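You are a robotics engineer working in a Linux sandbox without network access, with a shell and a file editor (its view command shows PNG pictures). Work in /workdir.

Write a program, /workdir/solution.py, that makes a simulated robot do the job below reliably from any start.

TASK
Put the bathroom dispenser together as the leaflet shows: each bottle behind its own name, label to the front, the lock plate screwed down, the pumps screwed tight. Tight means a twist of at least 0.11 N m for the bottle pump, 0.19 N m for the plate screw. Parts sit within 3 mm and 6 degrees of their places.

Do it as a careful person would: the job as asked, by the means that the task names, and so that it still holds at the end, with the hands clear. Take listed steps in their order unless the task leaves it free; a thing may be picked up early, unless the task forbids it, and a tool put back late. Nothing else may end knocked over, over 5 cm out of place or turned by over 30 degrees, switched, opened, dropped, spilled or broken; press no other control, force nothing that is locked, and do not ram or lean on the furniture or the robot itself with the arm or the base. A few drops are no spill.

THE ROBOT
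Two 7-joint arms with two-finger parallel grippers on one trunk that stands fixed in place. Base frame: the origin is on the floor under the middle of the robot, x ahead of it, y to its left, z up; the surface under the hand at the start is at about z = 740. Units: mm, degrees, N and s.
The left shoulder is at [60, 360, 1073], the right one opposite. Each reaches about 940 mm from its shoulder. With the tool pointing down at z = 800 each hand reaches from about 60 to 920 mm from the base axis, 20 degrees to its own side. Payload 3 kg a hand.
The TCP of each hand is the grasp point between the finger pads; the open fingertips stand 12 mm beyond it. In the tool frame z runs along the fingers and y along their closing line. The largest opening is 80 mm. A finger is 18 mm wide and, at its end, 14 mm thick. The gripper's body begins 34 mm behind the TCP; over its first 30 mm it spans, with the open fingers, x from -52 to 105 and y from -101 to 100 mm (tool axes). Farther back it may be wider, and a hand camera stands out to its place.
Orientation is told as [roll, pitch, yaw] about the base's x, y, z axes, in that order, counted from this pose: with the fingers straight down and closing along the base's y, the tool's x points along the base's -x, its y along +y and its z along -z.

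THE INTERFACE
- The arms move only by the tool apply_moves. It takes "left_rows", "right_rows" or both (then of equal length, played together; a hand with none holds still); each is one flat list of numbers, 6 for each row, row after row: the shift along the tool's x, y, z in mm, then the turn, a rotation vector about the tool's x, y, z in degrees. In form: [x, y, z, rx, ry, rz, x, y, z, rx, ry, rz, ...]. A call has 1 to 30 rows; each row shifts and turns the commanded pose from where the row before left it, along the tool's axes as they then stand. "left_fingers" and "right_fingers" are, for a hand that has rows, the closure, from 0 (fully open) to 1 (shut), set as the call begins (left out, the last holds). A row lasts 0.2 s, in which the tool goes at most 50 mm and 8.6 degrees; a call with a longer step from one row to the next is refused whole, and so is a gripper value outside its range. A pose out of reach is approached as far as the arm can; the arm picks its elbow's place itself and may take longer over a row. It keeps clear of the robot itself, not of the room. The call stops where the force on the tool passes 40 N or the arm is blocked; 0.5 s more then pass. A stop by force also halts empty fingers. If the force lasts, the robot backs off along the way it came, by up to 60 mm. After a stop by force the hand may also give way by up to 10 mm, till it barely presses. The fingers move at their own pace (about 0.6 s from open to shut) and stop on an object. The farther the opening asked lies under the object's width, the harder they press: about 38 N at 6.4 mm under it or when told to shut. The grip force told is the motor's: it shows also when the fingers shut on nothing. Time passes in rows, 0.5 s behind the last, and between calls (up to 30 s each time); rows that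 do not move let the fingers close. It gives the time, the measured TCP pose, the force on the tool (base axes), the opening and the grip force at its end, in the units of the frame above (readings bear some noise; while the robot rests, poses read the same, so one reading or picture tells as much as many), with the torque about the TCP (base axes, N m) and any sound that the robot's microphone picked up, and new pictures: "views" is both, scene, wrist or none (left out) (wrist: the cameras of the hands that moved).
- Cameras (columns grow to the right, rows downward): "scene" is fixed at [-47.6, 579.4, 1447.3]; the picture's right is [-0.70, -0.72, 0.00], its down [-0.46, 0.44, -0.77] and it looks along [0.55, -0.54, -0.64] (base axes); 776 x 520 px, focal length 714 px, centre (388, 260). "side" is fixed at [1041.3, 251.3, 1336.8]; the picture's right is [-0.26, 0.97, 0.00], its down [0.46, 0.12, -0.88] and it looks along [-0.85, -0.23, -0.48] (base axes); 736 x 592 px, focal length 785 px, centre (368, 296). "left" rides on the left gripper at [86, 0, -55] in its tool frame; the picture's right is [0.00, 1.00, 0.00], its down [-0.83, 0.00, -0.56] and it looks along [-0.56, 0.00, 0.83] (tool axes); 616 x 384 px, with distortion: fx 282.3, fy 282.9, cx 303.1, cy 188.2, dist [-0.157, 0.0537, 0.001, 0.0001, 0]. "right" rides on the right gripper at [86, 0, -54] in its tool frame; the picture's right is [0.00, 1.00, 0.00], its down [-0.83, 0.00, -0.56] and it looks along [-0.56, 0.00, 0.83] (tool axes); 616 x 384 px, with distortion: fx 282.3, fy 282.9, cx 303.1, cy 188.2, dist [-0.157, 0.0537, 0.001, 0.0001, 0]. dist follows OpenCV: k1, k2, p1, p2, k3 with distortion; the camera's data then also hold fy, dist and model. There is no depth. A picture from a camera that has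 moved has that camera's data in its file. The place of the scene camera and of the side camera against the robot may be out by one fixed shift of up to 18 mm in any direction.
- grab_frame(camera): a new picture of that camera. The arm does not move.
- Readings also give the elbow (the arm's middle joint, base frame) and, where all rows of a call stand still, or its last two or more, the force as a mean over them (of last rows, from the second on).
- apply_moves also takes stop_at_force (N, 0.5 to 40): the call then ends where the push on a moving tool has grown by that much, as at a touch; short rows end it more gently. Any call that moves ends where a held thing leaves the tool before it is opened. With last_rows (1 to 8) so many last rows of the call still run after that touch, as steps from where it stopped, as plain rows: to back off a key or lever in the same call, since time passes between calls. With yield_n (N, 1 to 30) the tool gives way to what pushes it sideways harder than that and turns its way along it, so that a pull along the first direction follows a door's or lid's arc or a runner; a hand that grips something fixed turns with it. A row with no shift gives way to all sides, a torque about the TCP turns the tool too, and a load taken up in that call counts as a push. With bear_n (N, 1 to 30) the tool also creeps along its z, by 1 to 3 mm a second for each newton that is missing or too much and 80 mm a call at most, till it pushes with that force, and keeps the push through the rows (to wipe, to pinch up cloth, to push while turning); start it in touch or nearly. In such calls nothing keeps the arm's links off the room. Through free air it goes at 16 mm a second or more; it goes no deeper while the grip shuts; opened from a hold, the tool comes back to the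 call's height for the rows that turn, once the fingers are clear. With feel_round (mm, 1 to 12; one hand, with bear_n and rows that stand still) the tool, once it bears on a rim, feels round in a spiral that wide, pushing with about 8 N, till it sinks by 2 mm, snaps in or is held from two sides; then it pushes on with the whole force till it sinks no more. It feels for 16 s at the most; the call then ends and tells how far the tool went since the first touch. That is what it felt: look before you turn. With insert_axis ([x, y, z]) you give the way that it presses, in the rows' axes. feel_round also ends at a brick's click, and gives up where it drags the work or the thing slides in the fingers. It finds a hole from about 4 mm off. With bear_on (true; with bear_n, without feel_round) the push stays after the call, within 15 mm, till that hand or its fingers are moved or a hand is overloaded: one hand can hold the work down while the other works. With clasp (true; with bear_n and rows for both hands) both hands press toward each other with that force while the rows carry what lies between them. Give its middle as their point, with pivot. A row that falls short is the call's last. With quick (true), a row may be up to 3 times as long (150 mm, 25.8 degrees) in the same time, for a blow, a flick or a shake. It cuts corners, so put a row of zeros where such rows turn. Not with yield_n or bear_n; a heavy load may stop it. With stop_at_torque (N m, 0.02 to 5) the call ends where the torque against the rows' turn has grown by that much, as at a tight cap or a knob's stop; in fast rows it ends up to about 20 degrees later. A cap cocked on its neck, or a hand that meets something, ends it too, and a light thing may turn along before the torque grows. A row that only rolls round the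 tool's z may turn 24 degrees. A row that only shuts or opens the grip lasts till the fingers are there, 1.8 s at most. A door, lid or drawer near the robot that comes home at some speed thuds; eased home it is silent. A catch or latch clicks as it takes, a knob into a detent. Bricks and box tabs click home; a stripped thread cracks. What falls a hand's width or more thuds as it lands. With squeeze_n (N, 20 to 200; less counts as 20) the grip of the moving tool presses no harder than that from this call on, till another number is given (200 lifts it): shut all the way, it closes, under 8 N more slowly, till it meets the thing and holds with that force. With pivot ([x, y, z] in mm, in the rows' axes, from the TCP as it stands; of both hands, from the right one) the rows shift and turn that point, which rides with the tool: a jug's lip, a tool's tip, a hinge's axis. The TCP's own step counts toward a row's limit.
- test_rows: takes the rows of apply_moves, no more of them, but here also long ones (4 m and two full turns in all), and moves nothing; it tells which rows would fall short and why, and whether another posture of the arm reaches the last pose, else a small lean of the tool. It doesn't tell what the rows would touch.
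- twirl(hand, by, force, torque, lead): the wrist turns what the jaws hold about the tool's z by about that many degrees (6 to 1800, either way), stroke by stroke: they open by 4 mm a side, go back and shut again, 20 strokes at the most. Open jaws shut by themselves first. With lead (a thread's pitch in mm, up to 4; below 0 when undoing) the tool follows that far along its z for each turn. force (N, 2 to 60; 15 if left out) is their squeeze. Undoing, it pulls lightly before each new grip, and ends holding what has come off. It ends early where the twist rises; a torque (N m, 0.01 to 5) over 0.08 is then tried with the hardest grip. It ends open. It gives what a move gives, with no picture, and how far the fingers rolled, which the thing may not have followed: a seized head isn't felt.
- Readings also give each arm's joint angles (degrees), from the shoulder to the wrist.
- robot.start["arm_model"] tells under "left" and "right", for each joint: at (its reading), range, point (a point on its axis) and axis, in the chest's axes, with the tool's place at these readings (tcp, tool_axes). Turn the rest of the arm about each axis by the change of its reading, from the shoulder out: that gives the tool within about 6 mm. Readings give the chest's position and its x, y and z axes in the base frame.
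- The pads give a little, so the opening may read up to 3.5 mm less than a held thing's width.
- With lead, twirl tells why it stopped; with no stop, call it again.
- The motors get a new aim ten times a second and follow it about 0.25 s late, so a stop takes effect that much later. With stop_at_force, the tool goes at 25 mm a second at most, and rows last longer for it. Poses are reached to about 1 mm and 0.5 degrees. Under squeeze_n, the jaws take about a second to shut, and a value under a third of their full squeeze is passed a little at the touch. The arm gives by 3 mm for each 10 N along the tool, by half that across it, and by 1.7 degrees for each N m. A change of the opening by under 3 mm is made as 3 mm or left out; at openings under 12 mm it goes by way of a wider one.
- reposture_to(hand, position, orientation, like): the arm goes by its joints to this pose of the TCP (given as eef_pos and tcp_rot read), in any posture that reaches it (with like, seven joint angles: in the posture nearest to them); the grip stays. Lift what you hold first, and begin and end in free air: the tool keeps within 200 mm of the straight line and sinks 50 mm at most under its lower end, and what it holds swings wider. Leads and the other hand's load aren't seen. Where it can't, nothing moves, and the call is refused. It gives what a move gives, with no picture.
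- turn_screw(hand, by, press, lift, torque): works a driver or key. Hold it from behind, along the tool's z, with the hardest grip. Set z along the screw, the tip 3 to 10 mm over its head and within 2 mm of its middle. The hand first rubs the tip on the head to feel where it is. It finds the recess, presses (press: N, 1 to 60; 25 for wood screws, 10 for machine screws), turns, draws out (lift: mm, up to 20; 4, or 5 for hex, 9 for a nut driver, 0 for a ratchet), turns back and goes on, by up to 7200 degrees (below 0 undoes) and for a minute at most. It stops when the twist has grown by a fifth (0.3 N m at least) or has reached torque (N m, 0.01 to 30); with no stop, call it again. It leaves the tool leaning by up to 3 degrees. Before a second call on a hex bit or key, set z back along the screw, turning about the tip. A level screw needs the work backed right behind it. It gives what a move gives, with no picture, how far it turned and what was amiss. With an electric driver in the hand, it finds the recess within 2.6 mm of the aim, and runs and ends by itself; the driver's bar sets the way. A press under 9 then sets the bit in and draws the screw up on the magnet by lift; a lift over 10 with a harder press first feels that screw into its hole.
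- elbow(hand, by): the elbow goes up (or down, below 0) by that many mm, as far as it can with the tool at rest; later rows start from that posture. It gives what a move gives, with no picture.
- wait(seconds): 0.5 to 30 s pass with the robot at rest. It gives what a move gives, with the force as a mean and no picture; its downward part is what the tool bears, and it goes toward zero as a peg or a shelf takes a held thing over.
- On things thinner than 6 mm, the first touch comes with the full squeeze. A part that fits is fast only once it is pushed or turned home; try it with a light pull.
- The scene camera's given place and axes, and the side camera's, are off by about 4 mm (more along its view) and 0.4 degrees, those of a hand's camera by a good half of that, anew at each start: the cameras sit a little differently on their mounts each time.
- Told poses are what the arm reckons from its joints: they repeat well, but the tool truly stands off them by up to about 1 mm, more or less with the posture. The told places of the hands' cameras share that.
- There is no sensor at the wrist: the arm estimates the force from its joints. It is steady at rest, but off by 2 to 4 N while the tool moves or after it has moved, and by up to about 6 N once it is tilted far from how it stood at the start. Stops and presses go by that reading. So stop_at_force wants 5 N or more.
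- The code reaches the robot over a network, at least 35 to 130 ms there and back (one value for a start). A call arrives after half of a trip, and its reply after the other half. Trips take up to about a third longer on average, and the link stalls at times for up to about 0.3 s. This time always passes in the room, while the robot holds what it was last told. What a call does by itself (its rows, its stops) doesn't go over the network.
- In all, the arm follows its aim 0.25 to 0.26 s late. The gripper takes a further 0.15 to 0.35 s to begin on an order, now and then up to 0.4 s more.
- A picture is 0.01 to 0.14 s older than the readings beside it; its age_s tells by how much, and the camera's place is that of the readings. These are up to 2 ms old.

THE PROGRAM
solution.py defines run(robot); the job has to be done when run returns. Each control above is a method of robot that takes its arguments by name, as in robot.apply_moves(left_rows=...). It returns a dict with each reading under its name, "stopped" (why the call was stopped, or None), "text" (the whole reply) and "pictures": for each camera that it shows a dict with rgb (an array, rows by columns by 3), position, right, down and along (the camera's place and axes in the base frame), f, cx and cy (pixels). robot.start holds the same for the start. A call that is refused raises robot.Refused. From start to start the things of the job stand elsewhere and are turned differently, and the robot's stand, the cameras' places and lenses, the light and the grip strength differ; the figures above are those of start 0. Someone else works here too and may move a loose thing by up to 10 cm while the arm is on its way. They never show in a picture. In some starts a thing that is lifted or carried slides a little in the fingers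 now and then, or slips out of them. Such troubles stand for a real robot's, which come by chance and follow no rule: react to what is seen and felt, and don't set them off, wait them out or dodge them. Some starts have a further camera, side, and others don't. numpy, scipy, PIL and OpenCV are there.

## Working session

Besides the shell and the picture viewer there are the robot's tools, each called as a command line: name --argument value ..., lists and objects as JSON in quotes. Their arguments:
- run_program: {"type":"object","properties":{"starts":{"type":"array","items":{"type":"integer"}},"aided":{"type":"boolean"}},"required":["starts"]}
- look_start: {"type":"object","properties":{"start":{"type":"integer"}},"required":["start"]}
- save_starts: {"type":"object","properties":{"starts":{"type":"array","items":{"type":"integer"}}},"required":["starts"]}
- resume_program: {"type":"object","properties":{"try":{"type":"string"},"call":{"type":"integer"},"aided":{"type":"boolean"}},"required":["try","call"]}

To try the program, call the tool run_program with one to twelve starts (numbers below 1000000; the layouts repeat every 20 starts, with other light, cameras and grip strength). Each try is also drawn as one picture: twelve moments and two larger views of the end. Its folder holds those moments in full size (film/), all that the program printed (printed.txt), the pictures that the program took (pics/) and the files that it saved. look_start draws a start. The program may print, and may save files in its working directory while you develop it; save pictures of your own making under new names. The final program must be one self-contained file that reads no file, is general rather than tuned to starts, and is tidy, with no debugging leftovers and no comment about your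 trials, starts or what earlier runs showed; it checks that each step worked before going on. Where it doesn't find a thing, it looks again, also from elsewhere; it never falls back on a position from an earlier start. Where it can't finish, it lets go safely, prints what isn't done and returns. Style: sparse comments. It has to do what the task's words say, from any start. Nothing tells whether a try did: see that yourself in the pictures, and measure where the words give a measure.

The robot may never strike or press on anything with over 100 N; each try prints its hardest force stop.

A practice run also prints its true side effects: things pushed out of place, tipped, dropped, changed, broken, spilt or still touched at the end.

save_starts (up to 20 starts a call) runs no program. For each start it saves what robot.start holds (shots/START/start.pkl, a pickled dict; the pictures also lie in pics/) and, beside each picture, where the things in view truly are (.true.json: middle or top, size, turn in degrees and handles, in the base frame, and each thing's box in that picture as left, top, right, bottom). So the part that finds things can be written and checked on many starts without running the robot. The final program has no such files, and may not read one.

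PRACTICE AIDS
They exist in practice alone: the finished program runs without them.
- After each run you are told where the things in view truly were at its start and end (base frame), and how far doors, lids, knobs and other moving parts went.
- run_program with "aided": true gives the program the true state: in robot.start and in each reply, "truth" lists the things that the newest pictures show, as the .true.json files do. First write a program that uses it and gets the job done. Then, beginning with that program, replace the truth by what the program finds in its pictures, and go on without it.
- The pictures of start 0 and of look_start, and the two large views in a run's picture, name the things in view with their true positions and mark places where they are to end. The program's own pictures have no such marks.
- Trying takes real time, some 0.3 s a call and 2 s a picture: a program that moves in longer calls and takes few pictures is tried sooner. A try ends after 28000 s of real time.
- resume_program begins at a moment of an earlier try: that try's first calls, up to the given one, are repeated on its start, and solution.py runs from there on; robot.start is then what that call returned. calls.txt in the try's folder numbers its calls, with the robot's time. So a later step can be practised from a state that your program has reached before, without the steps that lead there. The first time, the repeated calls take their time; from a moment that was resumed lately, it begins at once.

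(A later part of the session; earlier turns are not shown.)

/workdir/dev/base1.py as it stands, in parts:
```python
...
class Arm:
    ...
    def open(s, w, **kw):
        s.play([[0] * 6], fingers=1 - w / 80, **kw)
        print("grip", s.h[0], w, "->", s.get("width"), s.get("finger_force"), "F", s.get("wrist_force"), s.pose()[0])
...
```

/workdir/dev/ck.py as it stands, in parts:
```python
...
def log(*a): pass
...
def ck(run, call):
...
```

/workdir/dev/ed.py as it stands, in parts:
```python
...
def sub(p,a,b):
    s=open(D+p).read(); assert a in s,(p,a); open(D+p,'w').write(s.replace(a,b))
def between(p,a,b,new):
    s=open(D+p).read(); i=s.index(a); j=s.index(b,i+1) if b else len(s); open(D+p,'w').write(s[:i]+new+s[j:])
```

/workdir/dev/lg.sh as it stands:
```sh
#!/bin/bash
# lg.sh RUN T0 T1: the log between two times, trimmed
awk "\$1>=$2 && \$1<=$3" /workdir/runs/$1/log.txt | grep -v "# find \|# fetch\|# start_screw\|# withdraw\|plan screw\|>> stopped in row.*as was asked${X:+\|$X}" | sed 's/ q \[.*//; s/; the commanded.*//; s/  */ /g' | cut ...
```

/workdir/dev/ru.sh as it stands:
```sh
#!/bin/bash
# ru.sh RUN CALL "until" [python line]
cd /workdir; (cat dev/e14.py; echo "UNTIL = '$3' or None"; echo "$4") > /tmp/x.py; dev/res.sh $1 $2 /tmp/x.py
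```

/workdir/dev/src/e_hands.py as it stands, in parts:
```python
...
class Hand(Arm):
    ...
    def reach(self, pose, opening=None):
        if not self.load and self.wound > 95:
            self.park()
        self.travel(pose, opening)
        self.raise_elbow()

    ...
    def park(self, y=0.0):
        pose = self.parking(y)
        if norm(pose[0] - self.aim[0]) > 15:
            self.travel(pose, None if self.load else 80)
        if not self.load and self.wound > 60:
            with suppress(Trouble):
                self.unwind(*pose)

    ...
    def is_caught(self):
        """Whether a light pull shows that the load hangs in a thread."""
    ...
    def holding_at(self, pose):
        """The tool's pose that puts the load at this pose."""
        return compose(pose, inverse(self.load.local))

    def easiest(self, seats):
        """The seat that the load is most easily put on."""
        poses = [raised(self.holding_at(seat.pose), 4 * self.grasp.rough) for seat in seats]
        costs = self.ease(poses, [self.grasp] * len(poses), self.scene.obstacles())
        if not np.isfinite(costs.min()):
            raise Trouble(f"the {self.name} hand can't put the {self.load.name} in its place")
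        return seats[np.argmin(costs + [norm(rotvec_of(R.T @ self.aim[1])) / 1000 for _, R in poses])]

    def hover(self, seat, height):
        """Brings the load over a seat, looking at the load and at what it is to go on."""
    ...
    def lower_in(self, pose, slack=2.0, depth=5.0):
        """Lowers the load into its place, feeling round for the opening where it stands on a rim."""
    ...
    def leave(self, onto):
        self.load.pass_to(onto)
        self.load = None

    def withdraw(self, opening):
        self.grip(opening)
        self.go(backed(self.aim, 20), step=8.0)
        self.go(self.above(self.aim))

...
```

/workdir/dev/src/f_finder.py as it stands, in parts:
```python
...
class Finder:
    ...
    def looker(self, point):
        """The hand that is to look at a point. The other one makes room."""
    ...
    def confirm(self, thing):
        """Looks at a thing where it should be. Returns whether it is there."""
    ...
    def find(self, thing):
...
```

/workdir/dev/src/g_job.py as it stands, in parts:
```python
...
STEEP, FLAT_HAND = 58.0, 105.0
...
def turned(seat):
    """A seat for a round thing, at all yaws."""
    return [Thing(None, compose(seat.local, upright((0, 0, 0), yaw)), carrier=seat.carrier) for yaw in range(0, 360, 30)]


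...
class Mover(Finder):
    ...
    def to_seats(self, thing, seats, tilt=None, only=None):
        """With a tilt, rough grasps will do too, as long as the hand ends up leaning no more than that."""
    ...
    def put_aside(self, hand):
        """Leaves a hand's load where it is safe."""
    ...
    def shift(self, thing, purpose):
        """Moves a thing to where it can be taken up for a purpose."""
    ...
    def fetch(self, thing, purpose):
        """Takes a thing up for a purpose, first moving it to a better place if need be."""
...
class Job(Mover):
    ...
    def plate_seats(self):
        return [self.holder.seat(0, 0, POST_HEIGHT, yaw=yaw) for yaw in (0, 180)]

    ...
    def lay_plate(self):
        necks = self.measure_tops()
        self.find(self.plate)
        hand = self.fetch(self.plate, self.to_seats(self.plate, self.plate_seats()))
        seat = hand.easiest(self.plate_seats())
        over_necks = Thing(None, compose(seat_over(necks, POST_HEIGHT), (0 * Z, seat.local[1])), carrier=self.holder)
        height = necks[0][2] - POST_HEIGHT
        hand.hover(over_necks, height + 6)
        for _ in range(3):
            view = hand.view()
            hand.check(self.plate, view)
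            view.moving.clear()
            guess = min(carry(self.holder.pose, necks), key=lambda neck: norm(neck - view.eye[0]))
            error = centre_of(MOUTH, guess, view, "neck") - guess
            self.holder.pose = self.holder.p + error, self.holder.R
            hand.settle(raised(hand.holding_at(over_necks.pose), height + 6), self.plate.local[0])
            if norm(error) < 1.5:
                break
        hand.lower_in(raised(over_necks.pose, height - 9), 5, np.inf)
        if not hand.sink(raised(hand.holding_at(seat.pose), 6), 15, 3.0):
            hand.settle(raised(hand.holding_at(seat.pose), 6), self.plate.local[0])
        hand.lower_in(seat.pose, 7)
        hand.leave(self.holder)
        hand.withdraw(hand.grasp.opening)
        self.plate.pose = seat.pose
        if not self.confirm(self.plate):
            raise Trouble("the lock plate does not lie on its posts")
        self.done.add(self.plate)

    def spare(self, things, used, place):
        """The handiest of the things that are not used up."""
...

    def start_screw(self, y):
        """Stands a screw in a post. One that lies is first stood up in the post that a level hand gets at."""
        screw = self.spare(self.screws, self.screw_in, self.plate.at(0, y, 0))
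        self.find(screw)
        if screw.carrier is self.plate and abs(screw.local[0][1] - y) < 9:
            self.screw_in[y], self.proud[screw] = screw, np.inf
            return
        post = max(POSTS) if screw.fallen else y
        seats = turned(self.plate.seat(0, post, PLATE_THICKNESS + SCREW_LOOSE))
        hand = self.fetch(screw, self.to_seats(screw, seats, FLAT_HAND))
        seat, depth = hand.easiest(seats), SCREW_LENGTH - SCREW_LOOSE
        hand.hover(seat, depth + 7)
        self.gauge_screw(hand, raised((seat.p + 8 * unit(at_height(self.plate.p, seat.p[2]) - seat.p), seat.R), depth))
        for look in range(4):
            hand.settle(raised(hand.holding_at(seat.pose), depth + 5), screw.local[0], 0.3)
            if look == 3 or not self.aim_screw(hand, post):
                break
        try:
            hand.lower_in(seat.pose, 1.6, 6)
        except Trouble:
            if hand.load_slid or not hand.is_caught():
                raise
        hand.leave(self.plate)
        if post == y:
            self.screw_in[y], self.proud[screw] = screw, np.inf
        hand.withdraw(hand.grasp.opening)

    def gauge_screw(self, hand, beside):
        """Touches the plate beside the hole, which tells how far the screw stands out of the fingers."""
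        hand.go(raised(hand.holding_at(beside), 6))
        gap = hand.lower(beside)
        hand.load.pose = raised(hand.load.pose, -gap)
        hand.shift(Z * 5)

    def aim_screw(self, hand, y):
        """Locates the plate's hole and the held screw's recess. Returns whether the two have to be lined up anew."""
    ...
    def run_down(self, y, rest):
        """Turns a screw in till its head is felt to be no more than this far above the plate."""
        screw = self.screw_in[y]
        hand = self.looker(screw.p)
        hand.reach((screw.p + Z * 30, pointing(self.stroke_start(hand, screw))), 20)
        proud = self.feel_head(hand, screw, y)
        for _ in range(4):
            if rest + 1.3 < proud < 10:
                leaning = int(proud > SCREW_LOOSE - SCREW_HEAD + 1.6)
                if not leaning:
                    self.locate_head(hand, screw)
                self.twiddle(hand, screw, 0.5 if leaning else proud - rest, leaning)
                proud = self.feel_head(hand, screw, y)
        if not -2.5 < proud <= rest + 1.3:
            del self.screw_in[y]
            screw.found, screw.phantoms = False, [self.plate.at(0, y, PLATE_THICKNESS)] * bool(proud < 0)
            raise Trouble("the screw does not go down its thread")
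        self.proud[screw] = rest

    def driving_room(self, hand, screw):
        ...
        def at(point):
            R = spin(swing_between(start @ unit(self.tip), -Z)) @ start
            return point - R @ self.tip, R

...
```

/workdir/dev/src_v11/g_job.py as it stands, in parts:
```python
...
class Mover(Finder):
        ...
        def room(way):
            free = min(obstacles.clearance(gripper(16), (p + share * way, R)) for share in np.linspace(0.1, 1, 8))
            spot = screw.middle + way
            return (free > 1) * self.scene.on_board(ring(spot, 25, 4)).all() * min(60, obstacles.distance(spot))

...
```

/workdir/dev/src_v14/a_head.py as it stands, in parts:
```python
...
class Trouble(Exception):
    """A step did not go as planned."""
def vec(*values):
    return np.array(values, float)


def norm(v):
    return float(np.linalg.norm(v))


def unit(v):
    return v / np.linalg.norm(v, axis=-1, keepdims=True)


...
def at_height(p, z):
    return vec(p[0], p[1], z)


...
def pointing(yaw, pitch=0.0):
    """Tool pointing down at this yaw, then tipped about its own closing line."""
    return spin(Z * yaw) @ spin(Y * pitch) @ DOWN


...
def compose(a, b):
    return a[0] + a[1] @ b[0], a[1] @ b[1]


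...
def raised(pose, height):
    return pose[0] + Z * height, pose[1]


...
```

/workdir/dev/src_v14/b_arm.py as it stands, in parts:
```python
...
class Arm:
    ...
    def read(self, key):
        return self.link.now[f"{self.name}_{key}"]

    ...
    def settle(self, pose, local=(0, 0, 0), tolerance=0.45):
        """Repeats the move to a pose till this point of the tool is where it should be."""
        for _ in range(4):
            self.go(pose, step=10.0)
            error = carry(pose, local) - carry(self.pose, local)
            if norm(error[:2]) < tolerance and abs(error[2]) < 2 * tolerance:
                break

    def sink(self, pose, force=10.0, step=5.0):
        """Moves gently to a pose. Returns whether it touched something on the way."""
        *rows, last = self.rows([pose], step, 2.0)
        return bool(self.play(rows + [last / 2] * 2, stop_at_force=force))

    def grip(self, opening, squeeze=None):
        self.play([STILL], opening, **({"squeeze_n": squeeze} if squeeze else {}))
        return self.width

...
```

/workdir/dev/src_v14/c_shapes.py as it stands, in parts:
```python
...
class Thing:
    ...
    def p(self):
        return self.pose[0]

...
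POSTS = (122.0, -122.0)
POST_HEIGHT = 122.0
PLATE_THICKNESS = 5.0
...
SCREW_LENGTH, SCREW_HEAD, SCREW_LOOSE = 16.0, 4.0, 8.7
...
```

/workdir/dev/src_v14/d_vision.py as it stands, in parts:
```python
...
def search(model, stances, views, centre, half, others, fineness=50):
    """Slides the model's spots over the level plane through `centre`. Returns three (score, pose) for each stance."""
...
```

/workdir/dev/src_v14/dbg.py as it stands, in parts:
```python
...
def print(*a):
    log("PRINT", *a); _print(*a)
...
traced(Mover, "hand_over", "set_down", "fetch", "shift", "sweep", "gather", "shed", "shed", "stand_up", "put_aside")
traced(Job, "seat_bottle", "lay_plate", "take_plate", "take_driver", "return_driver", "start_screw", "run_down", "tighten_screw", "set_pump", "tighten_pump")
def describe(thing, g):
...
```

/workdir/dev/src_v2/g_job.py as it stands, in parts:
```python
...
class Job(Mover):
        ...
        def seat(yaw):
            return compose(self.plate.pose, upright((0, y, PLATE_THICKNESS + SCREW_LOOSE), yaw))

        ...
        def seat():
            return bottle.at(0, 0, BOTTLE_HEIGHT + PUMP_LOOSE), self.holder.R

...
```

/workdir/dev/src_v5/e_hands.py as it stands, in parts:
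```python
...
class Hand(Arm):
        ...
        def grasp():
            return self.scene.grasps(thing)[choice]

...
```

```bash
cd /workdir; python - <<'E'
exec(open('/workdir/dev/ed.py').read())
between('g_job.py', "    def start_screw(self, y):", "    def gauge_screw(", '''    def is_off_post(self, y):
        """Whether the plate has been pushed off a post. A second look has to bear that out."""
        for thing in (self.holder, self.plate, None):
            if norm((self.plate.at(0, y, 0) - self.holder.at(0, y, 0))[:2]) < 4:
                return False
            if thing:
                self.find(thing)
        return True

    def true_plate(self, y):
        """Pinches one end of the plate into line with its post."""
        tools = [compose(self.holder.pose, (vec(0, 0.9 * y, POST_HEIGHT + 10), pointing(yaw))) for yaw in (90, -90)]
        hand = self.looker(tools[0][0])
        tool = tools[np.argmax(hand.room(tools))]
        hand.reach(raised(tool, 30), 76)
        hand.settle(raised(tool, 20))
        if hand.sink(tool):
            raise Trouble("the fingers met something on their way to the lock plate")
        hand.grip(0, 30)
        hand.withdraw(60)
        self.plate.pose = self.plate_seats()[0].pose
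        self.find(self.plate)

    def start_screw(self, y):
        """Stands a screw in a post. One that lies is first stood up in the post that a level hand gets at."""
        screw = self.spare(self.screws, self.screw_in, self.plate.at(0, y, 0))
        self.find(screw)
        in_hole = screw.carrier is self.plate and abs(screw.local[0][1] - y) < 9
        if self.is_off_post(y):
            if in_hole or screw.held:
                self.put_aside(self.fetch(screw, anything))
            self.true_plate(y)
            raise Trouble("the lock plate had to be lined up again")
        if not in_hole:
            post = max(POSTS) if screw.fallen else y
            seats = turned(self.plate.seat(0, post, PLATE_THICKNESS + SCREW_LOOSE))
            hand = self.fetch(screw, self.to_seats(screw, seats, FLAT_HAND))
            self.stand_screw(hand, hand.easiest(seats))
        if in_hole or post == y:
            self.screw_in[y], self.proud[screw] = screw, np.inf

    def stand_screw(self, hand, seat):
        """Pecks for the plate's hole, since feeling round on its rim would tip the screw, then feels for the post's."""
        screw, depth = hand.load, SCREW_LENGTH - SCREW_LOOSE
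        hand.hover(seat, depth + 7)
        self.gauge_screw(hand, raised((seat.p + 8 * unit(at_height(self.plate.p, seat.p[2]) - seat.p), seat.R), depth))
        for aside in 0.8 * vec(0 * X, X, -X, Y, -Y):
            for look in range(4):
                hand.settle(raised(hand.holding_at(seat.pose), depth + 5), screw.local[0], 0.3)
                if look == 3 or not self.aim_screw(hand, seat.local[0][1]):
                    break
            goal = seat.p + aside, seat.R
            hand.settle(raised(hand.holding_at(goal), depth + 2), screw.local[0], 0.3)
            hand.sink(raised(hand.holding_at(goal), 3.5), 8, 1.5)
            if screw.p[2] < seat.p[2] + depth - 2:
                break
            hand.shift(Z * 6)
        else:
            raise Trouble("the screw does not find the hole in the plate")
        try:
            hand.lower_in(goal, 1.6, 6)
        except Trouble:
            if hand.load_slid or not hand.is_caught():
                raise
        hand.leave(self.plate)
        hand.withdraw(hand.grasp.opening)

''')
sub('g_job.py', '''        if not -2.5 < proud <= rest + 1.3:
            del self.screw_in[y]
            screw.found, screw.phantoms = False, [self.plate.at(0, y, PLATE_THICKNESS)] * bool(proud < 0)
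            raise Trouble("the screw does not go down its thread")
        self.proud[screw] = rest
''', '''        if proud > -2.5 and self.is_off_post(y):
            del self.screw_in[y]
            raise Trouble("the screw is beside its post")
        if not -2.5 < proud <= rest + 1.3:
            del self.screw_in[y]
            screw.found, screw.phantoms = False, [self.plate.at(0, y, PLATE_THICKNESS)] * bool(proud < 0)
            if 6 < proud < 10:
                self.true_plate(y)
            raise Trouble("the screw does not go down its thread")
        self.proud[screw] = rest
''')
sub('g_job.py', '''        self.plate.pose = seat.pose
        if not self.confirm(self.plate):''', '''        self.plate.pose = self.plate_seats()[0].pose
        if not self.confirm(self.plate):''')
sub('dbg.py', '"start_screw", ', '"start_screw", "true_plate", ')
E
sed -n 1,108p dev/src/a_head.py | grep -n "def vec" -A3; dev/ru.sh 069_start100 241 "tighten the right"
```

```text
24:def vec(*values):
25-    return np.array(values, float)
26-
27-
2969 solution.py
```

resume_program --try "069_start100" --call 241 --aided true

```text
start 100: the program ran to its end; ended at 1883 s after 743 calls; force stops 0; side effects: none; picture: runs/070_start100/film.png
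truly, at the start (base frame, mm): shampoo dispenser bottle middle [353.0, 350.0, 817.0], turned -90.0 degrees; shower gel dispenser bottle middle [498.0, 340.0, 817.0], turned -90.0 degrees; lotion dispenser bottle middle [431.0, 248.0, 817.0], turned 115.0 degrees; lock plate middle [408.0, 50.0, 764.0], turned -90.0 degrees; bottle pump middle [351.0, -155.0, 823.0], turned -90.0 degrees; bottle pump middle [391.0, -190.0, 764.0], turned 63.0 degrees; bottle pump middle [501.0, -144.0, 765.0], turned -65.0 degrees; plate screw middle [328.0, 195.0, 762.0], turned -90.0 degrees; plate screw middle [328.0, 135.0, 762.0], turned -90.0 degrees; dispenser leaflet middle [690.0, 59.0, 873.0], turned -90.0 degrees; dispenser holder middle [513.0, 50.0, 811.0], turned -90.0 degrees; dispenser job board middle [428.0, 50.0, 800.0], turned -90.0 degrees
truly, at the end (base frame, mm): shampoo dispenser bottle middle [513.0, 120.0, 829.0], turned -90.0 degrees; shower gel dispenser bottle middle [513.0, 50.0, 829.0], turned -90.0 degrees; lotion dispenser bottle middle [512.0, -20.0, 829.0], turned -90.0 degrees; lock plate middle [513.0, 49.0, 875.0], turned -90.0 degrees; bottle pump middle [351.0, -155.0, 823.0], turned -90.0 degrees; bottle pump middle [391.0, -190.0, 764.0], turned 63.0 degrees; bottle pump middle [501.0, -144.0, 765.0], turned -65.0 degrees; plate screw middle [495.0, 163.0, 765.0], turned -112.0 degrees; plate screw middle [513.0, -72.0, 875.0], turned -135.0 degrees
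Could not turn in the right screw: the screw is beside its post.
Could not put in the right screw: the lock plate had to be lined up again.
Could not put in the left screw: the right arm was stopped: stopped in row 21 (right hand): the held thing left the tool; the commanded pose is now the measured one.
Could not put in the left screw: the screw's head does not show where it should.
Could not put in the left screw: the screw was not found.
Could not put in the left screw: the screw was not found.
Could not put in the left screw: the screw was not found.
Could not put in the left screw: the lock plate had to be lined up again.
Could not put in the left screw: the screw was not found.
Could not put in the left screw: no hand can get at the screw.
Could not put in the left screw: the screw was not found.
Could not put in the left screw: no hand can get at the screw.
Could not put in the left screw: the screw was not found.
Could not put in the left screw: no hand can get at the screw.
Could not put in the left screw: the screw was not found.
Could not put in the left screw: the screw was not found.
Not done: put in the left screw 3
```

```bash
cd /workdir; grep -n "=====\|PRINT" runs/070_start100/log.txt | cut -c1-130 | head -16; T=$(grep "===== put in the left" runs/070_start100/log.txt | head -1 | awk '{print $1}'); X="settle" W=170 dev/lg.sh 070_start100 $T $((T+330)) | grep -v "sink -> False" | head -90
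```

```text
1: ===== turn in the right screw call 241
23: 466 PRINT Could not turn in the right screw: the screw is beside its post.
27: 479 ===== put in the right screw call 287
74: 532 PRINT Could not put in the right screw: the lock plate had to be lined up again.
78: 543 ===== put in the right screw call 337
122: 601 ===== turn in the right screw call 378
147: 710 ===== put in the left screw call 457
169: 744 PRINT Could not put in the left screw: the right arm was stopped: stopped in row 21 (right hand): the held thing left the
182: 766 ===== put in the left screw call 486
203: 796 PRINT Could not put in the left screw: the screw's head does not show where it should.
207: 809 ===== put in the left screw call 520
237: 883 PRINT Could not put in the left screw: the screw was not found.
241: 902 ===== put in the left screw call 557
270: 972 PRINT Could not put in the left screw: the screw was not found.
274: 992 ===== put in the left screw call 593
309:1086 PRINT Could not put in the left screw: the screw was not found.
 710 proud 1.8 | err -0.7 0.5 -0.4 tyaw -45 tilt 0
 710 ===== put in the left screw call 457
 720 view 86 left [358.3 176.6 932.2] [-0.2, 18.1, -30.0]
 720 fit screw m0.98 v86 [328. 195.3 769.8] yaw 0.0 tilt 0.0 d [-0.5 0.3 0. ] 0.0 | err 0.0 0.3 -0.2 tyaw 0 tilt 0
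 723 # pick screw call 462
 731 view 87 right [327.3 195.1 928.9] [-0.2, -0.1, 0.1]
 731 fit screw m0.96 v87 [327.3 195.4 769.8] yaw 0.0 tilt 0.0 d [-0.7 0.1 0. ] 0.0 | err -0.7 0.4 -0.2 tyaw 0 tilt 0
 733 view 88 right [326.8 195.1 793. ] [-0.1, 0.0, 0.1]
 733 fit screw m0.92 v88 [328.7 195.3 769.8] yaw 0.0 tilt 0.0 d [ 1.3 -0. 0. ] 0.0 | err 0.7 0.3 -0.2 tyaw 0 tilt 0
 738 shut w 8.2
 738 close_on -> None r [328.5 194.9 778.5] [-0.1, 0.0, 0.1] F [0.7, -0.7, 0.1] Tz -0.1 w 8.2
 738 is_caught -> False r [328.5 194.9 778.5] [-0.1, 0.0, 0.1] F [0.7, -0.7, 0.1] Tz -0.1 w 8.2
 739 # hover call 472
 739 low way [328.6 195.3 804.5] [396.7 172.5 804.5] [396.7 172.5 942.5] [516.7 172.5 942.5] [516.7 172.5 918.5]
 744 >> heard: thud
 744 >> stopped in row 21 (right hand): the held thing left the tool
 744 PRINT Could not put in the left screw: the right arm was stopped: stopped in row 21 (right hand): the held thing left the tool
 749 is_caught -> False r [514.1 172.3 942.4] [0.1, -0.1, -1.0] F [-0.5, 1.2, -1.5] Tz -0.05 w 0.8
 756 @ unwind right [-87. -48. 118. 84. 43. 74. 28.] -> [49. 29. 1. 82. -0. 69. 51.] [ 514. 172. 1042.]
 756 # find_load call 482
 757 view 89 right [ 514.4 172.2 1042.5] [0.1, 0.1, -1.1]
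 757 fit screw m0.36 v89 [ 515. 172.2 1030.6] yaw -1.1 tilt 0.3 d [ 0.6 -0. 0.8] 0.4 HELD | err 20.1 9.2 257.6 tyaw -22 tilt 78
 757 fit screw m0.41 v89 [ 514.8 172.2 1032.3] yaw -1.1 tilt 7.3 d [ 2.2 -0.1 2.4] 0.8 HELD | err 18.8 9.2 259.3 tyaw -22 tilt 78
 757 fit screw m0.44 v89 [ 508.9 172.4 1026.9] yaw -1.1 tilt 16.5 d [-1.5 0.1 -1.5] 0.4 HELD | err 11.6 9.5 254.2 tyaw -22 tilt 78
 757 fit screw m0.45 v89 [ 506.9 172.4 1027.9] yaw -1.0 tilt 26.4 d [-1.1 0. -1.4] 0.3 HELD | err 8.3 9.5 255.7 tyaw -22 tilt 78
 757 fit screw m0.69 v89 [ 504.4 172.4 1023.2] yaw -1.0 tilt 33.1 d [-1.9 -0. -2.5] 7.0 HELD | err 5.0 9.5 251.5 tyaw -22 tilt 78
 766 view 90 left [449.7 45.4 932. ] [0.0, -13.9, -0.1]
 766 fit holder m0.94 v90 [513.2 49.8 749.8] yaw -0.3 tilt 0.0 d [ 0.5 -0.3 0. ] 0.1 | err 0.2 -0.2 1.8 tyaw 0 tilt 0
 766 ===== put in the left screw call 486
 766 # hover call 486
 773 view 91 right [515.1 172.5 930.6] [-0.3, -33.0, -0.8]
 773 fit lock plate m0.93 v91 [515.3 49.1 871.8] yaw -1.3 tilt 0.0 d [ 0.3 -1. 0. ] 0.1 | err 0.3 0.1 -0.7 tyaw -1 tilt 0
 776 view 92 right [515.2 171.6 921.2] [-0.3, -33.0, -1.1]
 776 fit lock plate m0.87 v92 [515.2 49. 871.8] yaw -1.3 tilt 0.0 d [-0.1 -0.2 0. ] 0.0 | err 0.2 -0.0 -0.7 tyaw -1 tilt 0
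 783 lower -> -9.7 r [515.3 163.2 904.9] [0.2, -32.8, -1.4] F [-1.3, 0.9, -0.1] Tz 0.03 w 0.8
 785 view 93 right [515.1 171.2 909.9] [0.3, -32.8, -1.4]
 785 fit screw hole m1.00 v93 [519.2 171.5 876.8] yaw 0.0 tilt 0.0 d [1.3 0.5 0. ] 0.0 | err 24.2 8.5 111.3 tyaw -22 tilt 78
 785 fit screw's he m0.00 v93 [517.8 171.2 897.8] yaw 0.0 tilt 0.0 d [0. 0. 0.] 0.0 
 785 # shed right call 502
 785 # shed right call 502
 796 PRINT Could not put in the left screw: the screw's head does not show where it should.
 809 view 94 right [451.3 47.1 931.8] [-0.2, -13.9, -0.2]
 809 fit holder m0.94 v94 [512.1 49.6 749.8] yaw -0.5 tilt 0.0 d [-1. -0.1 0. ] 0.2 | err -0.9 -0.4 1.8 tyaw 0 tilt 0
 809 ===== put in the left screw call 520
 818 view 95 left [449.4 291.8 949.8] [-0.2, -14.2, -179.7]
 824 view 96 left [398.8 289.3 964.3] [0.1, 17.8, -0.2]
 828 view 97 left [423.9 388. 988.9] [0.1, -14.0, -119.8]
 828 # spot screw call 527
 828 fit screw m0.00 v95,96,97 [331.1 198.5 769.8] yaw 0.0 tilt 0.0 d [2.8 3.5 0. ] 0.0 | err -163.9 35.5 -3.2 tyaw -22 tilt 78
 828 fit screw m0.35 v95,96,97 [515.3 188.4 885.5] yaw -1.5 tilt 0.0 d [-3.3 17.1 -0. ] 0.0 | err 20.3 25.4 112.5 tyaw -22 tilt 78
 833 view 98 left [483.6 367.8 988.9] [0.1, -14.0, -119.8]
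 838 view 99 left [457.7 269.4 965.2] [-0.1, 18.0, -0.2]
 844 view 100 left [508.5 271.6 950.2] [-0.3, -14.1, -179.8]
 844 # spot screw call 533
 844 fit screw m0.00 v98,99,100 [329. 139.3 769.8] yaw 0.0 tilt 0.0 d [0.7 4.3 0. ] 0.0 | err -166.0 -23.7 -3.2 tyaw -22 tilt 78
 844 fit screw m0.13 v98,99,100 [521.8 173.5 885.5] yaw -1.5 tilt 0.0 d [ 3.2 2.2 -0. ] 0.0 | err 26.8 10.5 112.5 tyaw -22 tilt 78
 844 area screw m0.36 v98,99,100 [526.6 229. 755. ] yaw -96 tilt 78 | err 32.4 73.8 -11.7 tyaw -22 tilt 78
 850 view 101 left [461.2 51.1 964.5] [-0.1, 0.1, -180.0]
 856 view 102 left [395.3 49.7 964.6] [-0.3, 0.0, -0.1]
 860 view 103 left [426.9 130.4 951.1] [-0.1, -13.8, -90.0]
 860 # spot screw call 539
 860 fit screw m0.00 v101,102,103 [331. 134.9 769.8] yaw 0.0 tilt 0.0 d [ 2.7 -0.1 0. ] 0.0 | err -164.0 -28.1 -3.2 tyaw -22 tilt 78
 860 fit screw m0.18 v101,102,103 [516.5 172.3 885.5] yaw -1.5 tilt 0.0 d [-2.1 1. -0. ] 0.0 | err 21.5 9.3 112.5 tyaw -22 tilt 78
 860 area screw m0.40 v101,102,103 [530.6 118.5 882. ] yaw 50 tilt 78 | err 30.6 -50.5 115.3 tyaw -22 tilt 78
 874 view 104 right [ 459.3 -169.3 964. ] [-0.1, 18.1, -0.2]
 880 view 105 right [ 541. -170.6 988.3] [0.3, -14.0, 179.8]
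 883 view 106 right [ 484.1 -267.2 988.9] [0.0, -14.0, 119.7]
 883 # spot screw call 546
 883 area screw m0.43 v104,105,106 [ 374.5 -229.2 771. ] yaw 82 tilt 78 | err -139.6 -165.0 -105.7 tyaw -45 tilt 0
 883 area screw m0.43 v104,105,106 [ 374.4 -229.1 771. ] yaw 83 tilt 78 | err -139.6 -164.9 -105.7 tyaw -45 tilt 0
 883 area screw m0.43 v104,105,106 [ 374.3 -229. 771. ] yaw 83 tilt 78 | err -139.6 -164.8 -105.7 tyaw -45 tilt 0
 883 PRINT Could not put in the left screw: the screw was not found.
 902 view 107 left [451.3 44.9 931.3] [-0.1, -14.1, 0.3]
 902 fit holder m0.94 v107 [512.5 49.6 749.8] yaw -0.5 tilt 0.0 d [ 0.4 -0. 0. ] 0.0 | err -0.5 -0.4 1.8 tyaw 0 tilt 0
 902 ===== put in the left screw call 557
 904 view 108 left [398.8 289.5 964.8] [-0.2, 17.9, -0.3]
 910 view 109 left [449.3 291.4 950.3] [0.0, -13.8, 179.9]
 913 view 110 left [424.1 388.1 989.1] [-0.2, -13.9, -119.9]
 913 # spot screw call 563
 913 fit screw m0.00 v108,109,110 [331. 198.4 769.8] yaw 0.0 tilt 0.0 d [2.8 3.4 0. ] 0.0 | err -164.0 35.4 -3.2 tyaw -22 tilt 78
 913 fit screw m0.12 v108,109,110 [516.3 168.1 885.5] yaw -1.5 tilt 0.0 d [-2.7 -3.2 -0. ] 0.0 | err 21.3 5.1 112.5 tyaw -22 tilt 78
 920 view 111 left [483.7 368.4 989.5] [0.1, -14.0, -120.0]
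 924 view 112 left [458.8 269.1 964.6] [-0.1, 18.0, 0.1]
 930 view 113 left [509. 271.5 950.8] [-0.2, -13.9, 180.0]
 930 # spot screw call 569
 930 fit screw m0.00 v111,112,113 [329.8 139.5 769.8] yaw 0.0 tilt 0.0 d [1.4 4.5 0. ] 0.0 | err -165.2 -23.5 -3.2 tyaw -22 tilt 78
 930 fit screw m0.13 v111,112,113 [521.3 173.2 885.5] yaw -1.5 tilt 0.0 d [ 2.3 1.9 -0. ] 0.0 | err 26.3 10.2 112.5 tyaw -22 tilt 78
 938 view 114 left [462.6 51.1 964.3] [0.0, -0.1, -179.7]
 944 view 115 left [395.5 48.4 964.4] [0.1, -0.2, 0.0]
 948 view 116 left [427.6 130.5 950.2] [0.1, -14.0, -90.0]
```

```bash
cd /workdir; sed -n '/^def fit_area/,$p' dev/src/d_vision.py; sed -n '/^def search/,/^def outline/p' dev/src/d_vision.py;  sed -n '/^class View/,/^def /p' dev/src/d_vision.py
```

```text
def fit_area(thing, views, others):
    """Like `fit`, for a thing that is too small and shiny to go by its edges."""
    patches = [Patch(view, thing.middle, 56, others) for view in views if view.sees(thing.marks, others, thing).mean() > 0.6]
    places, best = thing.middle + lattice(*[np.arange(-9, 9.1, 0.5)] * 2, 0), (0, thing.pose)
    for turn in range(-180, 180, 5 if thing.lies else 360) if patches else ():
        R = spin(Z * turn * thing.lies) @ thing.R
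        ghost = Thing(thing.model, (thing.middle - R @ thing.model.middle, R))
        scores = np.mean([patch.likeness(ghost, places) for patch in patches], axis=0)
        scores -= 0.08 * (thing.found and thing.lies and abs(turn) > 45)
        if scores.max() > best[0]:
            best = scores.max(), (places[scores.argmax()] - R @ thing.model.middle, R)
    thing.match, thing.pose = ramp(best[0], 0.45, 0.95), best[1]
    return thing.match


def shank_offset(screw, view):
    """How far to one side the shank of a screw in the fingers shows against the bright plate."""
    across = np.linspace(-3.4, 3.4, 18)
    points = carry(screw.pose, lattice(0, 0, range(-15, -10)))[:, None] + across[:, None] * view.hand.R[:, 1]
    shade = sample(view.shade, view.project(points)).mean(0)
    return np.average(across, weights=ramp(shade.max() - shade, 0.15, 0.6) + 1e-3)


def tip_of(guess, axis, view):
    """Where the screwdriver's black tip shows. Its shaft mirrors the board, and may be darker or paler than that."""
    ray = unit(guess - view.eye[0])
    across = unit(np.cross(axis, ray))
    v, u = np.mgrid[-11:17.1:0.25, -14:14.1:0.25]
    points = guess + u[..., None] * across + v[..., None] * np.cross(across, ray)
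    patch = sample(view.shade, view.project(points))
    v, u = np.mgrid[-3:9.1:0.25, -6:6.1:0.25]
    bit = np.abs(u) < np.minimum(2.7, 1.6 * v + 0.4)
    shapes = [cv2.GaussianBlur(np.float32(bit & part), (0, 0), 3) for part in (v > 2.8, v < 2.8)]
    basis, scales = np.linalg.qr(np.reshape([np.ones_like(u), u, v, *shapes], (5, -1)).T)
    shaft, cap = (cv2.matchTemplate(patch, np.float32(basis[:, k] * np.sign(scales[k, k])).reshape(u.shape), cv2.TM_CCORR)
                  for k in (3, 4))
    i, j = np.unravel_index(np.hypot(shaft, 1.5 * np.minimum(cap, 0)).argmax(), cap.shape)
    if cap[i, j] > -3:
        raise Trouble("the screwdriver's bit does not show where it should")
    return points[12 + i, 24 + j]


def centre_of(model, guess, view, name, least=GOOD_MATCH):
    """Where a round top or hole is, whose height is known."""
    top = Thing(model, upright(guess), name)
    if fit(top, [view], (), vec(4, 4, 0, 0, 0, 0)) < least:
        raise Trouble(f"the {name} does not show where it should")
    return top.p
def search(model, stances, views, centre, half, others, fineness=50):
    """Slides the model's spots over the level plane through `centre`. Returns three (score, pose) for each stance."""
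    colours, weights, points = zip(*[(colour, weight / len(points), point)
                                     for colour, weight, points in model.spots for point in points])
    radius = np.linalg.norm(points, axis=1).max()
    cell = float(np.clip(radius / fineness, 1.5, 5))
    pad = int(radius / cell) + 2
    nx, ny = (2 * int(h / cell) + 1 for h in half)
    grid = lattice(np.arange(nx + 2 * pad) - nx // 2 - pad, np.arange(ny + 2 * pad) - ny // 2 - pad, 0) * cell
    grid = grid.reshape(nx + 2 * pad, -1, 3) + centre

    @lru_cache(None)
    def layer(colour, z):
        total, count = 0.03, 0.1
        for view in views:
            pixels = view.project(grid + Z * z)
            seen = sample(view.open_area(others, colour, centre[2] + z), pixels) * view.framed(pixels)
            total, count = total + seen * sample(view.maps[colour], pixels), count + seen
        return np.float32(total / count)

    found = []
    for tilt, height, yaws in stances:
        tilted = np.array(points) @ tilt.T
        layers = [np.float32(weight) * layer(colour, 3 * round((height + z) / 3)) for colour, weight, z in zip(colours, weights, tilted[:, 2])]
        scores = np.zeros((len(yaws), nx, ny), np.float32)
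        for score, yaw in zip(scores, yaws):
            for values, (i, j) in zip(layers, np.int32(np.rint(pad + tilted @ spin(Z * yaw)[:2].T / cell)).tolist()):
                score += values[i:i + nx, j:j + ny]
        top = scores.max(0)
        found.append([])
        for _ in range(3):
            i, j = np.unravel_index(top.argmax(), top.shape)
            found[-1].append((top[i, j], (grid[i + pad, j + pad] + Z * height, spin(Z * yaws[scores[:, i, j].argmax()]) @ tilt)))
            cv2.circle(top, (int(j), int(i)), 4, -9, -1)
    return found


def outline(thing, view, others=()):
class View(Sight):
    """A picture, with a map for each colour."""

    def __init__(self, picture, lens, tool, opening, moving):
        super().__init__(lens, (tool[0], camera_pose(picture)[1] @ lens.mount[1].T), opening, moving)
        smooth = cv2.GaussianBlur(np.float32(picture["rgb"]), (0, 0), 0.8) + 3
        red, green, blue = smooth.transpose(2, 0, 1)
        warm = (green > 0.6 * red) & (green < 0.88 * red) & (blue > 0.45 * green) & (blue < 0.78 * green) & (red > 50)
        if lens.wood is None or warm.mean() > 0.2:
            lens.wood = np.median(smooth[warm], axis=0) if warm.any() else vec(150, 115, 74)
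        self.rgb = np.float32(smooth / lens.wood[1])
        logs = np.log(smooth / lens.wood)
        self.shade = np.float32(logs[..., 1])
        a, b = logs[..., 1] - logs[..., 0], logs[..., 2] - logs[..., 1]
        cost = np.stack([2 * (a - u) ** 2 + (b - v) ** 2 for u, v in HUES.values()]) / 0.04
        odds = np.exp(cost.min(0) - cost)
        black, hues = ramp(-self.shade, 1.1, 1.5), dict(zip(HUES, odds / odds.sum(0)))
        maps = {name: share * (1 - black) for name, share in hues.items()}
        maps["steel"] = ramp(a + b, 0.06, 0.36) * (1 - hues["green"])
        maps["wood"] += maps.pop("shadow")
        maps["dark"] = np.maximum(maps["plain"] * ramp(-self.shade, 0.0, 0.5), black)
        maps["light"] = maps["plain"] * ramp(self.shade, -0.3, 0.15)
        maps["grey"] = maps["plain"] + black
        self.maps = {name: np.float32(share) for name, share in maps.items()}

    def open_area(self, others, colour, level):
        """Where the picture can show a colour at a height: not behind known things, nor in front of like ones."""
        area = np.ones(self.shade.shape, np.uint8)
        for thing in self.blinds(others):
            for solid in thing.model.solids:
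                corners = carry(thing.pose, solid.corners)
                if not alike(solid.colour, colour):
                    if corners[:, 2].max() < level:
                        continue
                    corners[:, 2] = np.maximum(corners[:, 2], level)
                pixels = self.project(np.vstack([corners, (corners + corners[::-1]) / 2]))
                if solid is not PALM and self.framed(pixels, -150).any():
                    cv2.fillConvexPoly(area, cv2.convexHull(np.int32(pixels)), 0)
        return np.float32(cv2.erode(area, np.ones((3, 3), np.uint8)))


def alike(colour, other):
```

```bash
cd /workdir; echo empty:; cat runs/0[4-7]*/log.txt | grep -B0 "sink -> True" | grep -oE " w [0-3]\.[0-9]$" | sort | uniq -c | tr '\n' ';'; echo; echo held:; grep -hE "close_on ->|is_caught" runs/0[2-7]*/log.txt | grep -oE " w [0-4]\.[0-9]$" | sort | uniq -c | tr '\n' ';'; echo; grep -E "close_on ->" runs/0[2-7]*/log.txt | grep -E " w [01]\.[0-9]$" | cut -c1-140; grep -n "SHUT" dev/src/*.py | cut -c1-170
```

```text
empty:
    311  w 0.0;      1  w 0.1;      3  w 0.2;      2  w 0.3;      1  w 0.4;      2  w 0.7;      1  w 0.8;      1  w 0.9;      1  w 2.6;      1  w 3.4;      4  w 3.5;      2  w 3.6;      2  w 3.8;
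held:
      1  w 0.8;      4  w 2.6;      3  w 3.2;      5  w 3.4;      8  w 3.5;     10  w 3.6;      4  w 3.7;      6  w 3.8;      2  w 4.0;      2  w 4.2;      1  w 4.9;
dev/src/e_hands.py:7:SHUT = 0.8
dev/src/e_hands.py:405:        return abs(self.width - self.grasp.width) > 3 or self.width < SHUT
dev/src/e_hands.py:481:        if self.load and (self.grip(0) < SHUT or not self.unthread()):
dev/src/e_hands.py:498:        if not (SHUT < width < grasp.opening - 5 if grasp.start else grasp.width - 4.5 < width < grasp.width + 2):
```

```bash
cd /workdir; cat > /tmp/t.py <<'E'
exec(open('/workdir/dev/ck.py').read())
import re
for d in sorted(glob.glob('/workdir/runs/056_*')+glob.glob('/workdir/runs/069_*')+glob.glob('/workdir/runs/070_*')):
    out=[]
    for l in open(d+'/log.txt'):
        m=re.search(r'===== (put in|turn in|tighten) the (left|right) screw call (\d+)',l)
        if m and len(out)<8:
            job=ck(d.split('/')[-1],int(m[3])); y=122 if m[2]=='left' else -122
            e=(job.plate.at(0,y,0)-job.holder.at(0,y,0))[:2]
            out.append('%s%s(%.1f %.1f)'%(m[1][:2],m[2][0].upper(),*e))
    print(d.split('start')[-1],' '.join(out))
E
python /tmp/t.py
```

```text
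90 
91 puR(0.1 -1.3) tuR(0.2 -1.2) puL(-0.8 -0.3) tuL(0.5 -0.7) tuR(1.3 -0.7) tiR(-2.1 0.1) tiL(0.4 -0.6)
92 puR(0.1 0.7) tuR(0.7 0.5) puL(-0.7 1.0) tuL(1.0 0.5) tuR(0.3 0.5) tiR(-2.7 1.7) tiL(-1.8 1.5)
93 puR(1.3 -0.5) tuR(-0.6 0.2) puL(-0.2 1.1) tuL(1.0 0.4) tuR(-3.4 0.4) tiR(-4.9 0.4) tiL(-0.7 -0.1)
94 
95 puR(1.1 1.2) tuR(1.2 0.3) puL(4.8 0.8) tuL(3.6 -0.3) tuR(1.9 1.3) tiR(-0.2 1.5) tiL(4.5 1.2) tiL(4.5 1.1)
96 puR(0.7 -0.9) tuR(-1.3 -0.1) puL(0.0 -0.1) tuL(-0.1 -0.8) tuR(-2.3 -0.8) tiR(-1.6 -1.0) tiL(-2.1 -1.4)
97 puR(-0.2 -0.7) tuR(-0.1 -0.2) puL(0.4 -1.0) puL(0.4 -1.0) tuL(-0.7 0.4) tuR(-1.2 0.4) tiR(-0.6 -1.2) tiL(0.7 -1.0)
98 puR(0.6 -0.6) tuR(0.2 0.5) puL(-4.7 1.3) tuL(-0.9 0.9) tuR(-0.6 1.3) tiR(-1.0 1.9) tiL(-3.1 -0.0)
99 puR(1.5 0.9) tuR(1.8 0.8) puL(0.9 -0.7) tuL(2.0 -1.5) tuR(-1.5 -1.5) tiR(-3.7 -0.3) tiL(1.0 -0.3)
100 puR(-0.2 -0.1) tuR(0.1 0.0) puL(4.4 0.6) tuL(8.4 0.8) tuR(-5.1 1.2) tiR(-8.4 2.3) tiR(-8.3 2.5) tiR(-8.5 -1.6)
101 puR(0.1 1.0) tuR(1.0 1.0) puL(2.1 0.5) tuL(4.1 -0.3) tuR(-1.5 -1.4) tiR(-1.4 1.3) tiR(-1.4 1.3) tiR(-1.4 1.3)
102 puR(1.1 -0.4) tuR(0.3 -0.9) puL(-2.3 -1.3) tuL(-3.0 -1.6) tuR(-4.4 0.0) tiR(-3.6 -0.1) tiL(-4.1 -0.8)
103 puR(0.1 0.1) tuR(0.8 0.2) puL(0.0 0.2) tuL(1.5 -0.2) tuR(-2.6 -0.2) tiR(-2.5 -0.3) tiR(-2.5 -0.2) tiL(-0.0 -0.1)
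104 puR(1.2 0.4) tuR(-0.7 0.5) puL(1.1 0.9) puL(1.1 0.9) tuL(0.7 0.0) tuR(-0.4 0.4) tiR(-2.5 0.3) tiL(2.3 0.3)
105 puR(0.8 0.5) tuR(1.5 0.4) puL(-0.8 0.4) tuL(0.8 -0.0) tuR(0.5 -0.1) tiR(-0.5 0.7) tiL(-1.0 0.3)
106 puR(0.5 -0.2) tuR(1.3 0.0) puL(-1.1 -0.2) tuL(0.7 -0.4) tuR(-2.6 0.7) tiR(-4.1 -1.1) tiR(-4.2 -1.0) tiL(0.6 -1.3)
107 puR(0.7 0.6) tuR(-0.2 0.2) puL(2.4 0.5) tuL(1.3 0.0) tuR(-1.1 0.0) tiR(0.4 0.2) tiL(1.4 0.2)
108 puR(0.4 0.6) tuR(0.9 0.5) puL(-0.3 0.7) tuL(2.1 0.5) tuR(-1.5 0.3) tiR(-1.6 0.9) tiL(0.2 1.0)
109 puR(0.8 -0.4) tuR(1.3 -0.2) puL(-1.1 -0.4) tuL(-0.5 -0.7) tuR(0.4 -1.5) tiR(-2.6 -0.6) tiL(-0.5 -1.1)
100 tuR(0.1 0.0) puR(-8.8 1.5) puR(0.1 -0.7) tuR(1.7 -0.2) puL(3.7 0.4) puL(3.7 0.4) puL(5.4 -0.3) puL(5.4 -0.3)<sys>:0: UserWarning: Gimbal lock detected. Setting third angle to zero since it is not possible to uniquely determine all angles.
```

```bash
cd /workdir; python - <<'E'
exec(open('/workdir/dev/ed.py').read())
sub('e_hands.py','SHUT = 0.8','SHUT = 1.6')
between('g_job.py', "    def is_off_post(self, y):", "    def stand_screw(", '''    def is_off_post(self, y, limit):
        """Whether the plate has been pushed off a post. A second look has to bear that out."""
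        def is_off():
            return norm((self.plate.at(0, y, 0) - self.holder.at(0, y, 0))[:2]) > limit

        for thing in (self.holder, self.plate) * is_off():
            self.find(thing)
        return is_off()

    def true_plate(self, y):
        """Pinches one end of the plate into line with its post."""
        tools = [compose(self.holder.pose, (vec(0, 0.9 * y, POST_HEIGHT + 10), pointing(yaw))) for yaw in (90, -90)]
        hand = min(self.hands, key=lambda hand: (bool(hand.load), norm(tools[0][0] - hand.shoulder)))
        tool = tools[np.argmax(hand.room(tools))]
        hand.other.park()
        hand.reach(raised(tool, 30), 76)
        hand.settle(raised(tool, 20))
        if hand.sink(tool):
            raise Trouble("the fingers met something on their way to the lock plate")
        hand.grip(0, 30)
        hand.withdraw(60)
        self.plate.pose = self.plate_seats()[0].pose
        self.find(self.plate)

    def start_screw(self, y):
        """Stands a screw in a post. One that lies is first stood up in the post that a level hand gets at."""
        screw, post = self.spare(self.screws, self.screw_in, self.plate.at(0, y, 0)), y
        self.find(screw)
        if screw.carrier is not self.plate or abs(screw.local[0][1] - y) > 9:
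            post = max(POSTS) if screw.fallen else y
            if self.is_off_post(post, 2.5):
                self.true_plate(post)
            seats = turned(self.plate.seat(0, post, PLATE_THICKNESS + SCREW_LOOSE))
            hand = self.fetch(screw, self.to_seats(screw, seats, FLAT_HAND))
            self.stand_screw(hand, hand.easiest(seats))
        if post == y:
            self.screw_in[y], self.proud[screw] = screw, np.inf

''')
sub('g_job.py', '''        if proud > -2.5 and self.is_off_post(y):
            del self.screw_in[y]
            raise Trouble("the screw is beside its post")
''', '''        if proud > -2.5 and self.is_off_post(y, 5):
            del self.screw_in[y]
            self.put_aside(self.fetch(screw, anything))
            raise Trouble("the screw was beside its post")
''')
E
sed -i 's/for thing in (self.holder, self.plate) \* is_off():/for thing in (self.holder, self.plate) if is_off() else ():/' dev/src/g_job.py
dev/ru.sh 069_start100 194 "tighten the right"
```

```text
2967 solution.py
```

resume_program --try "069_start100" --call 194 --aided true

```text
start 100: the program ran to its end; ended at 834 s after 348 calls; force stops 0; side effects: none; picture: runs/071_start100/film.png
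truly, at the start (base frame, mm): shampoo dispenser bottle middle [353.0, 350.0, 817.0], turned -90.0 degrees; shower gel dispenser bottle middle [498.0, 340.0, 817.0], turned -90.0 degrees; lotion dispenser bottle middle [431.0, 248.0, 817.0], turned 115.0 degrees; lock plate middle [408.0, 50.0, 764.0], turned -90.0 degrees; bottle pump middle [351.0, -155.0, 823.0], turned -90.0 degrees; bottle pump middle [391.0, -190.0, 764.0], turned 63.0 degrees; bottle pump middle [501.0, -144.0, 765.0], turned -65.0 degrees; plate screw middle [328.0, 195.0, 762.0], turned -90.0 degrees; plate screw middle [328.0, 135.0, 762.0], turned -90.0 degrees; dispenser leaflet middle [690.0, 59.0, 873.0], turned -90.0 degrees; dispenser holder middle [513.0, 50.0, 811.0], turned -90.0 degrees; dispenser job board middle [428.0, 50.0, 800.0], turned -90.0 degrees
truly, at the end (base frame, mm): shampoo dispenser bottle middle [512.0, 121.0, 829.0], turned -90.0 degrees; shower gel dispenser bottle middle [513.0, 51.0, 829.0], turned -90.0 degrees; lotion dispenser bottle middle [513.0, -19.0, 829.0], turned -90.0 degrees; lock plate middle [513.0, 51.0, 875.0], turned -89.0 degrees; bottle pump middle [351.0, -155.0, 823.0], turned -90.0 degrees; bottle pump middle [391.0, -190.0, 764.0], turned 63.0 degrees; bottle pump middle [501.0, -144.0, 765.0], turned -65.0 degrees; plate screw middle [513.0, 173.0, 873.0], turned 146.0 degrees; plate screw middle [513.0, -71.0, 873.0], turned 174.0 degrees; dispenser holder middle [513.0, 51.0, 811.0], turned -90.0 degrees; dispenser job board middle [428.0, 50.0, 800.0], turned -90.0 degrees; dispenser leaflet middle [690.0, 59.0, 873.0], turned -90.0 degrees; cross screwdriver middle [328.0, -10.0, 765.0], turned -90.0 degrees
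```

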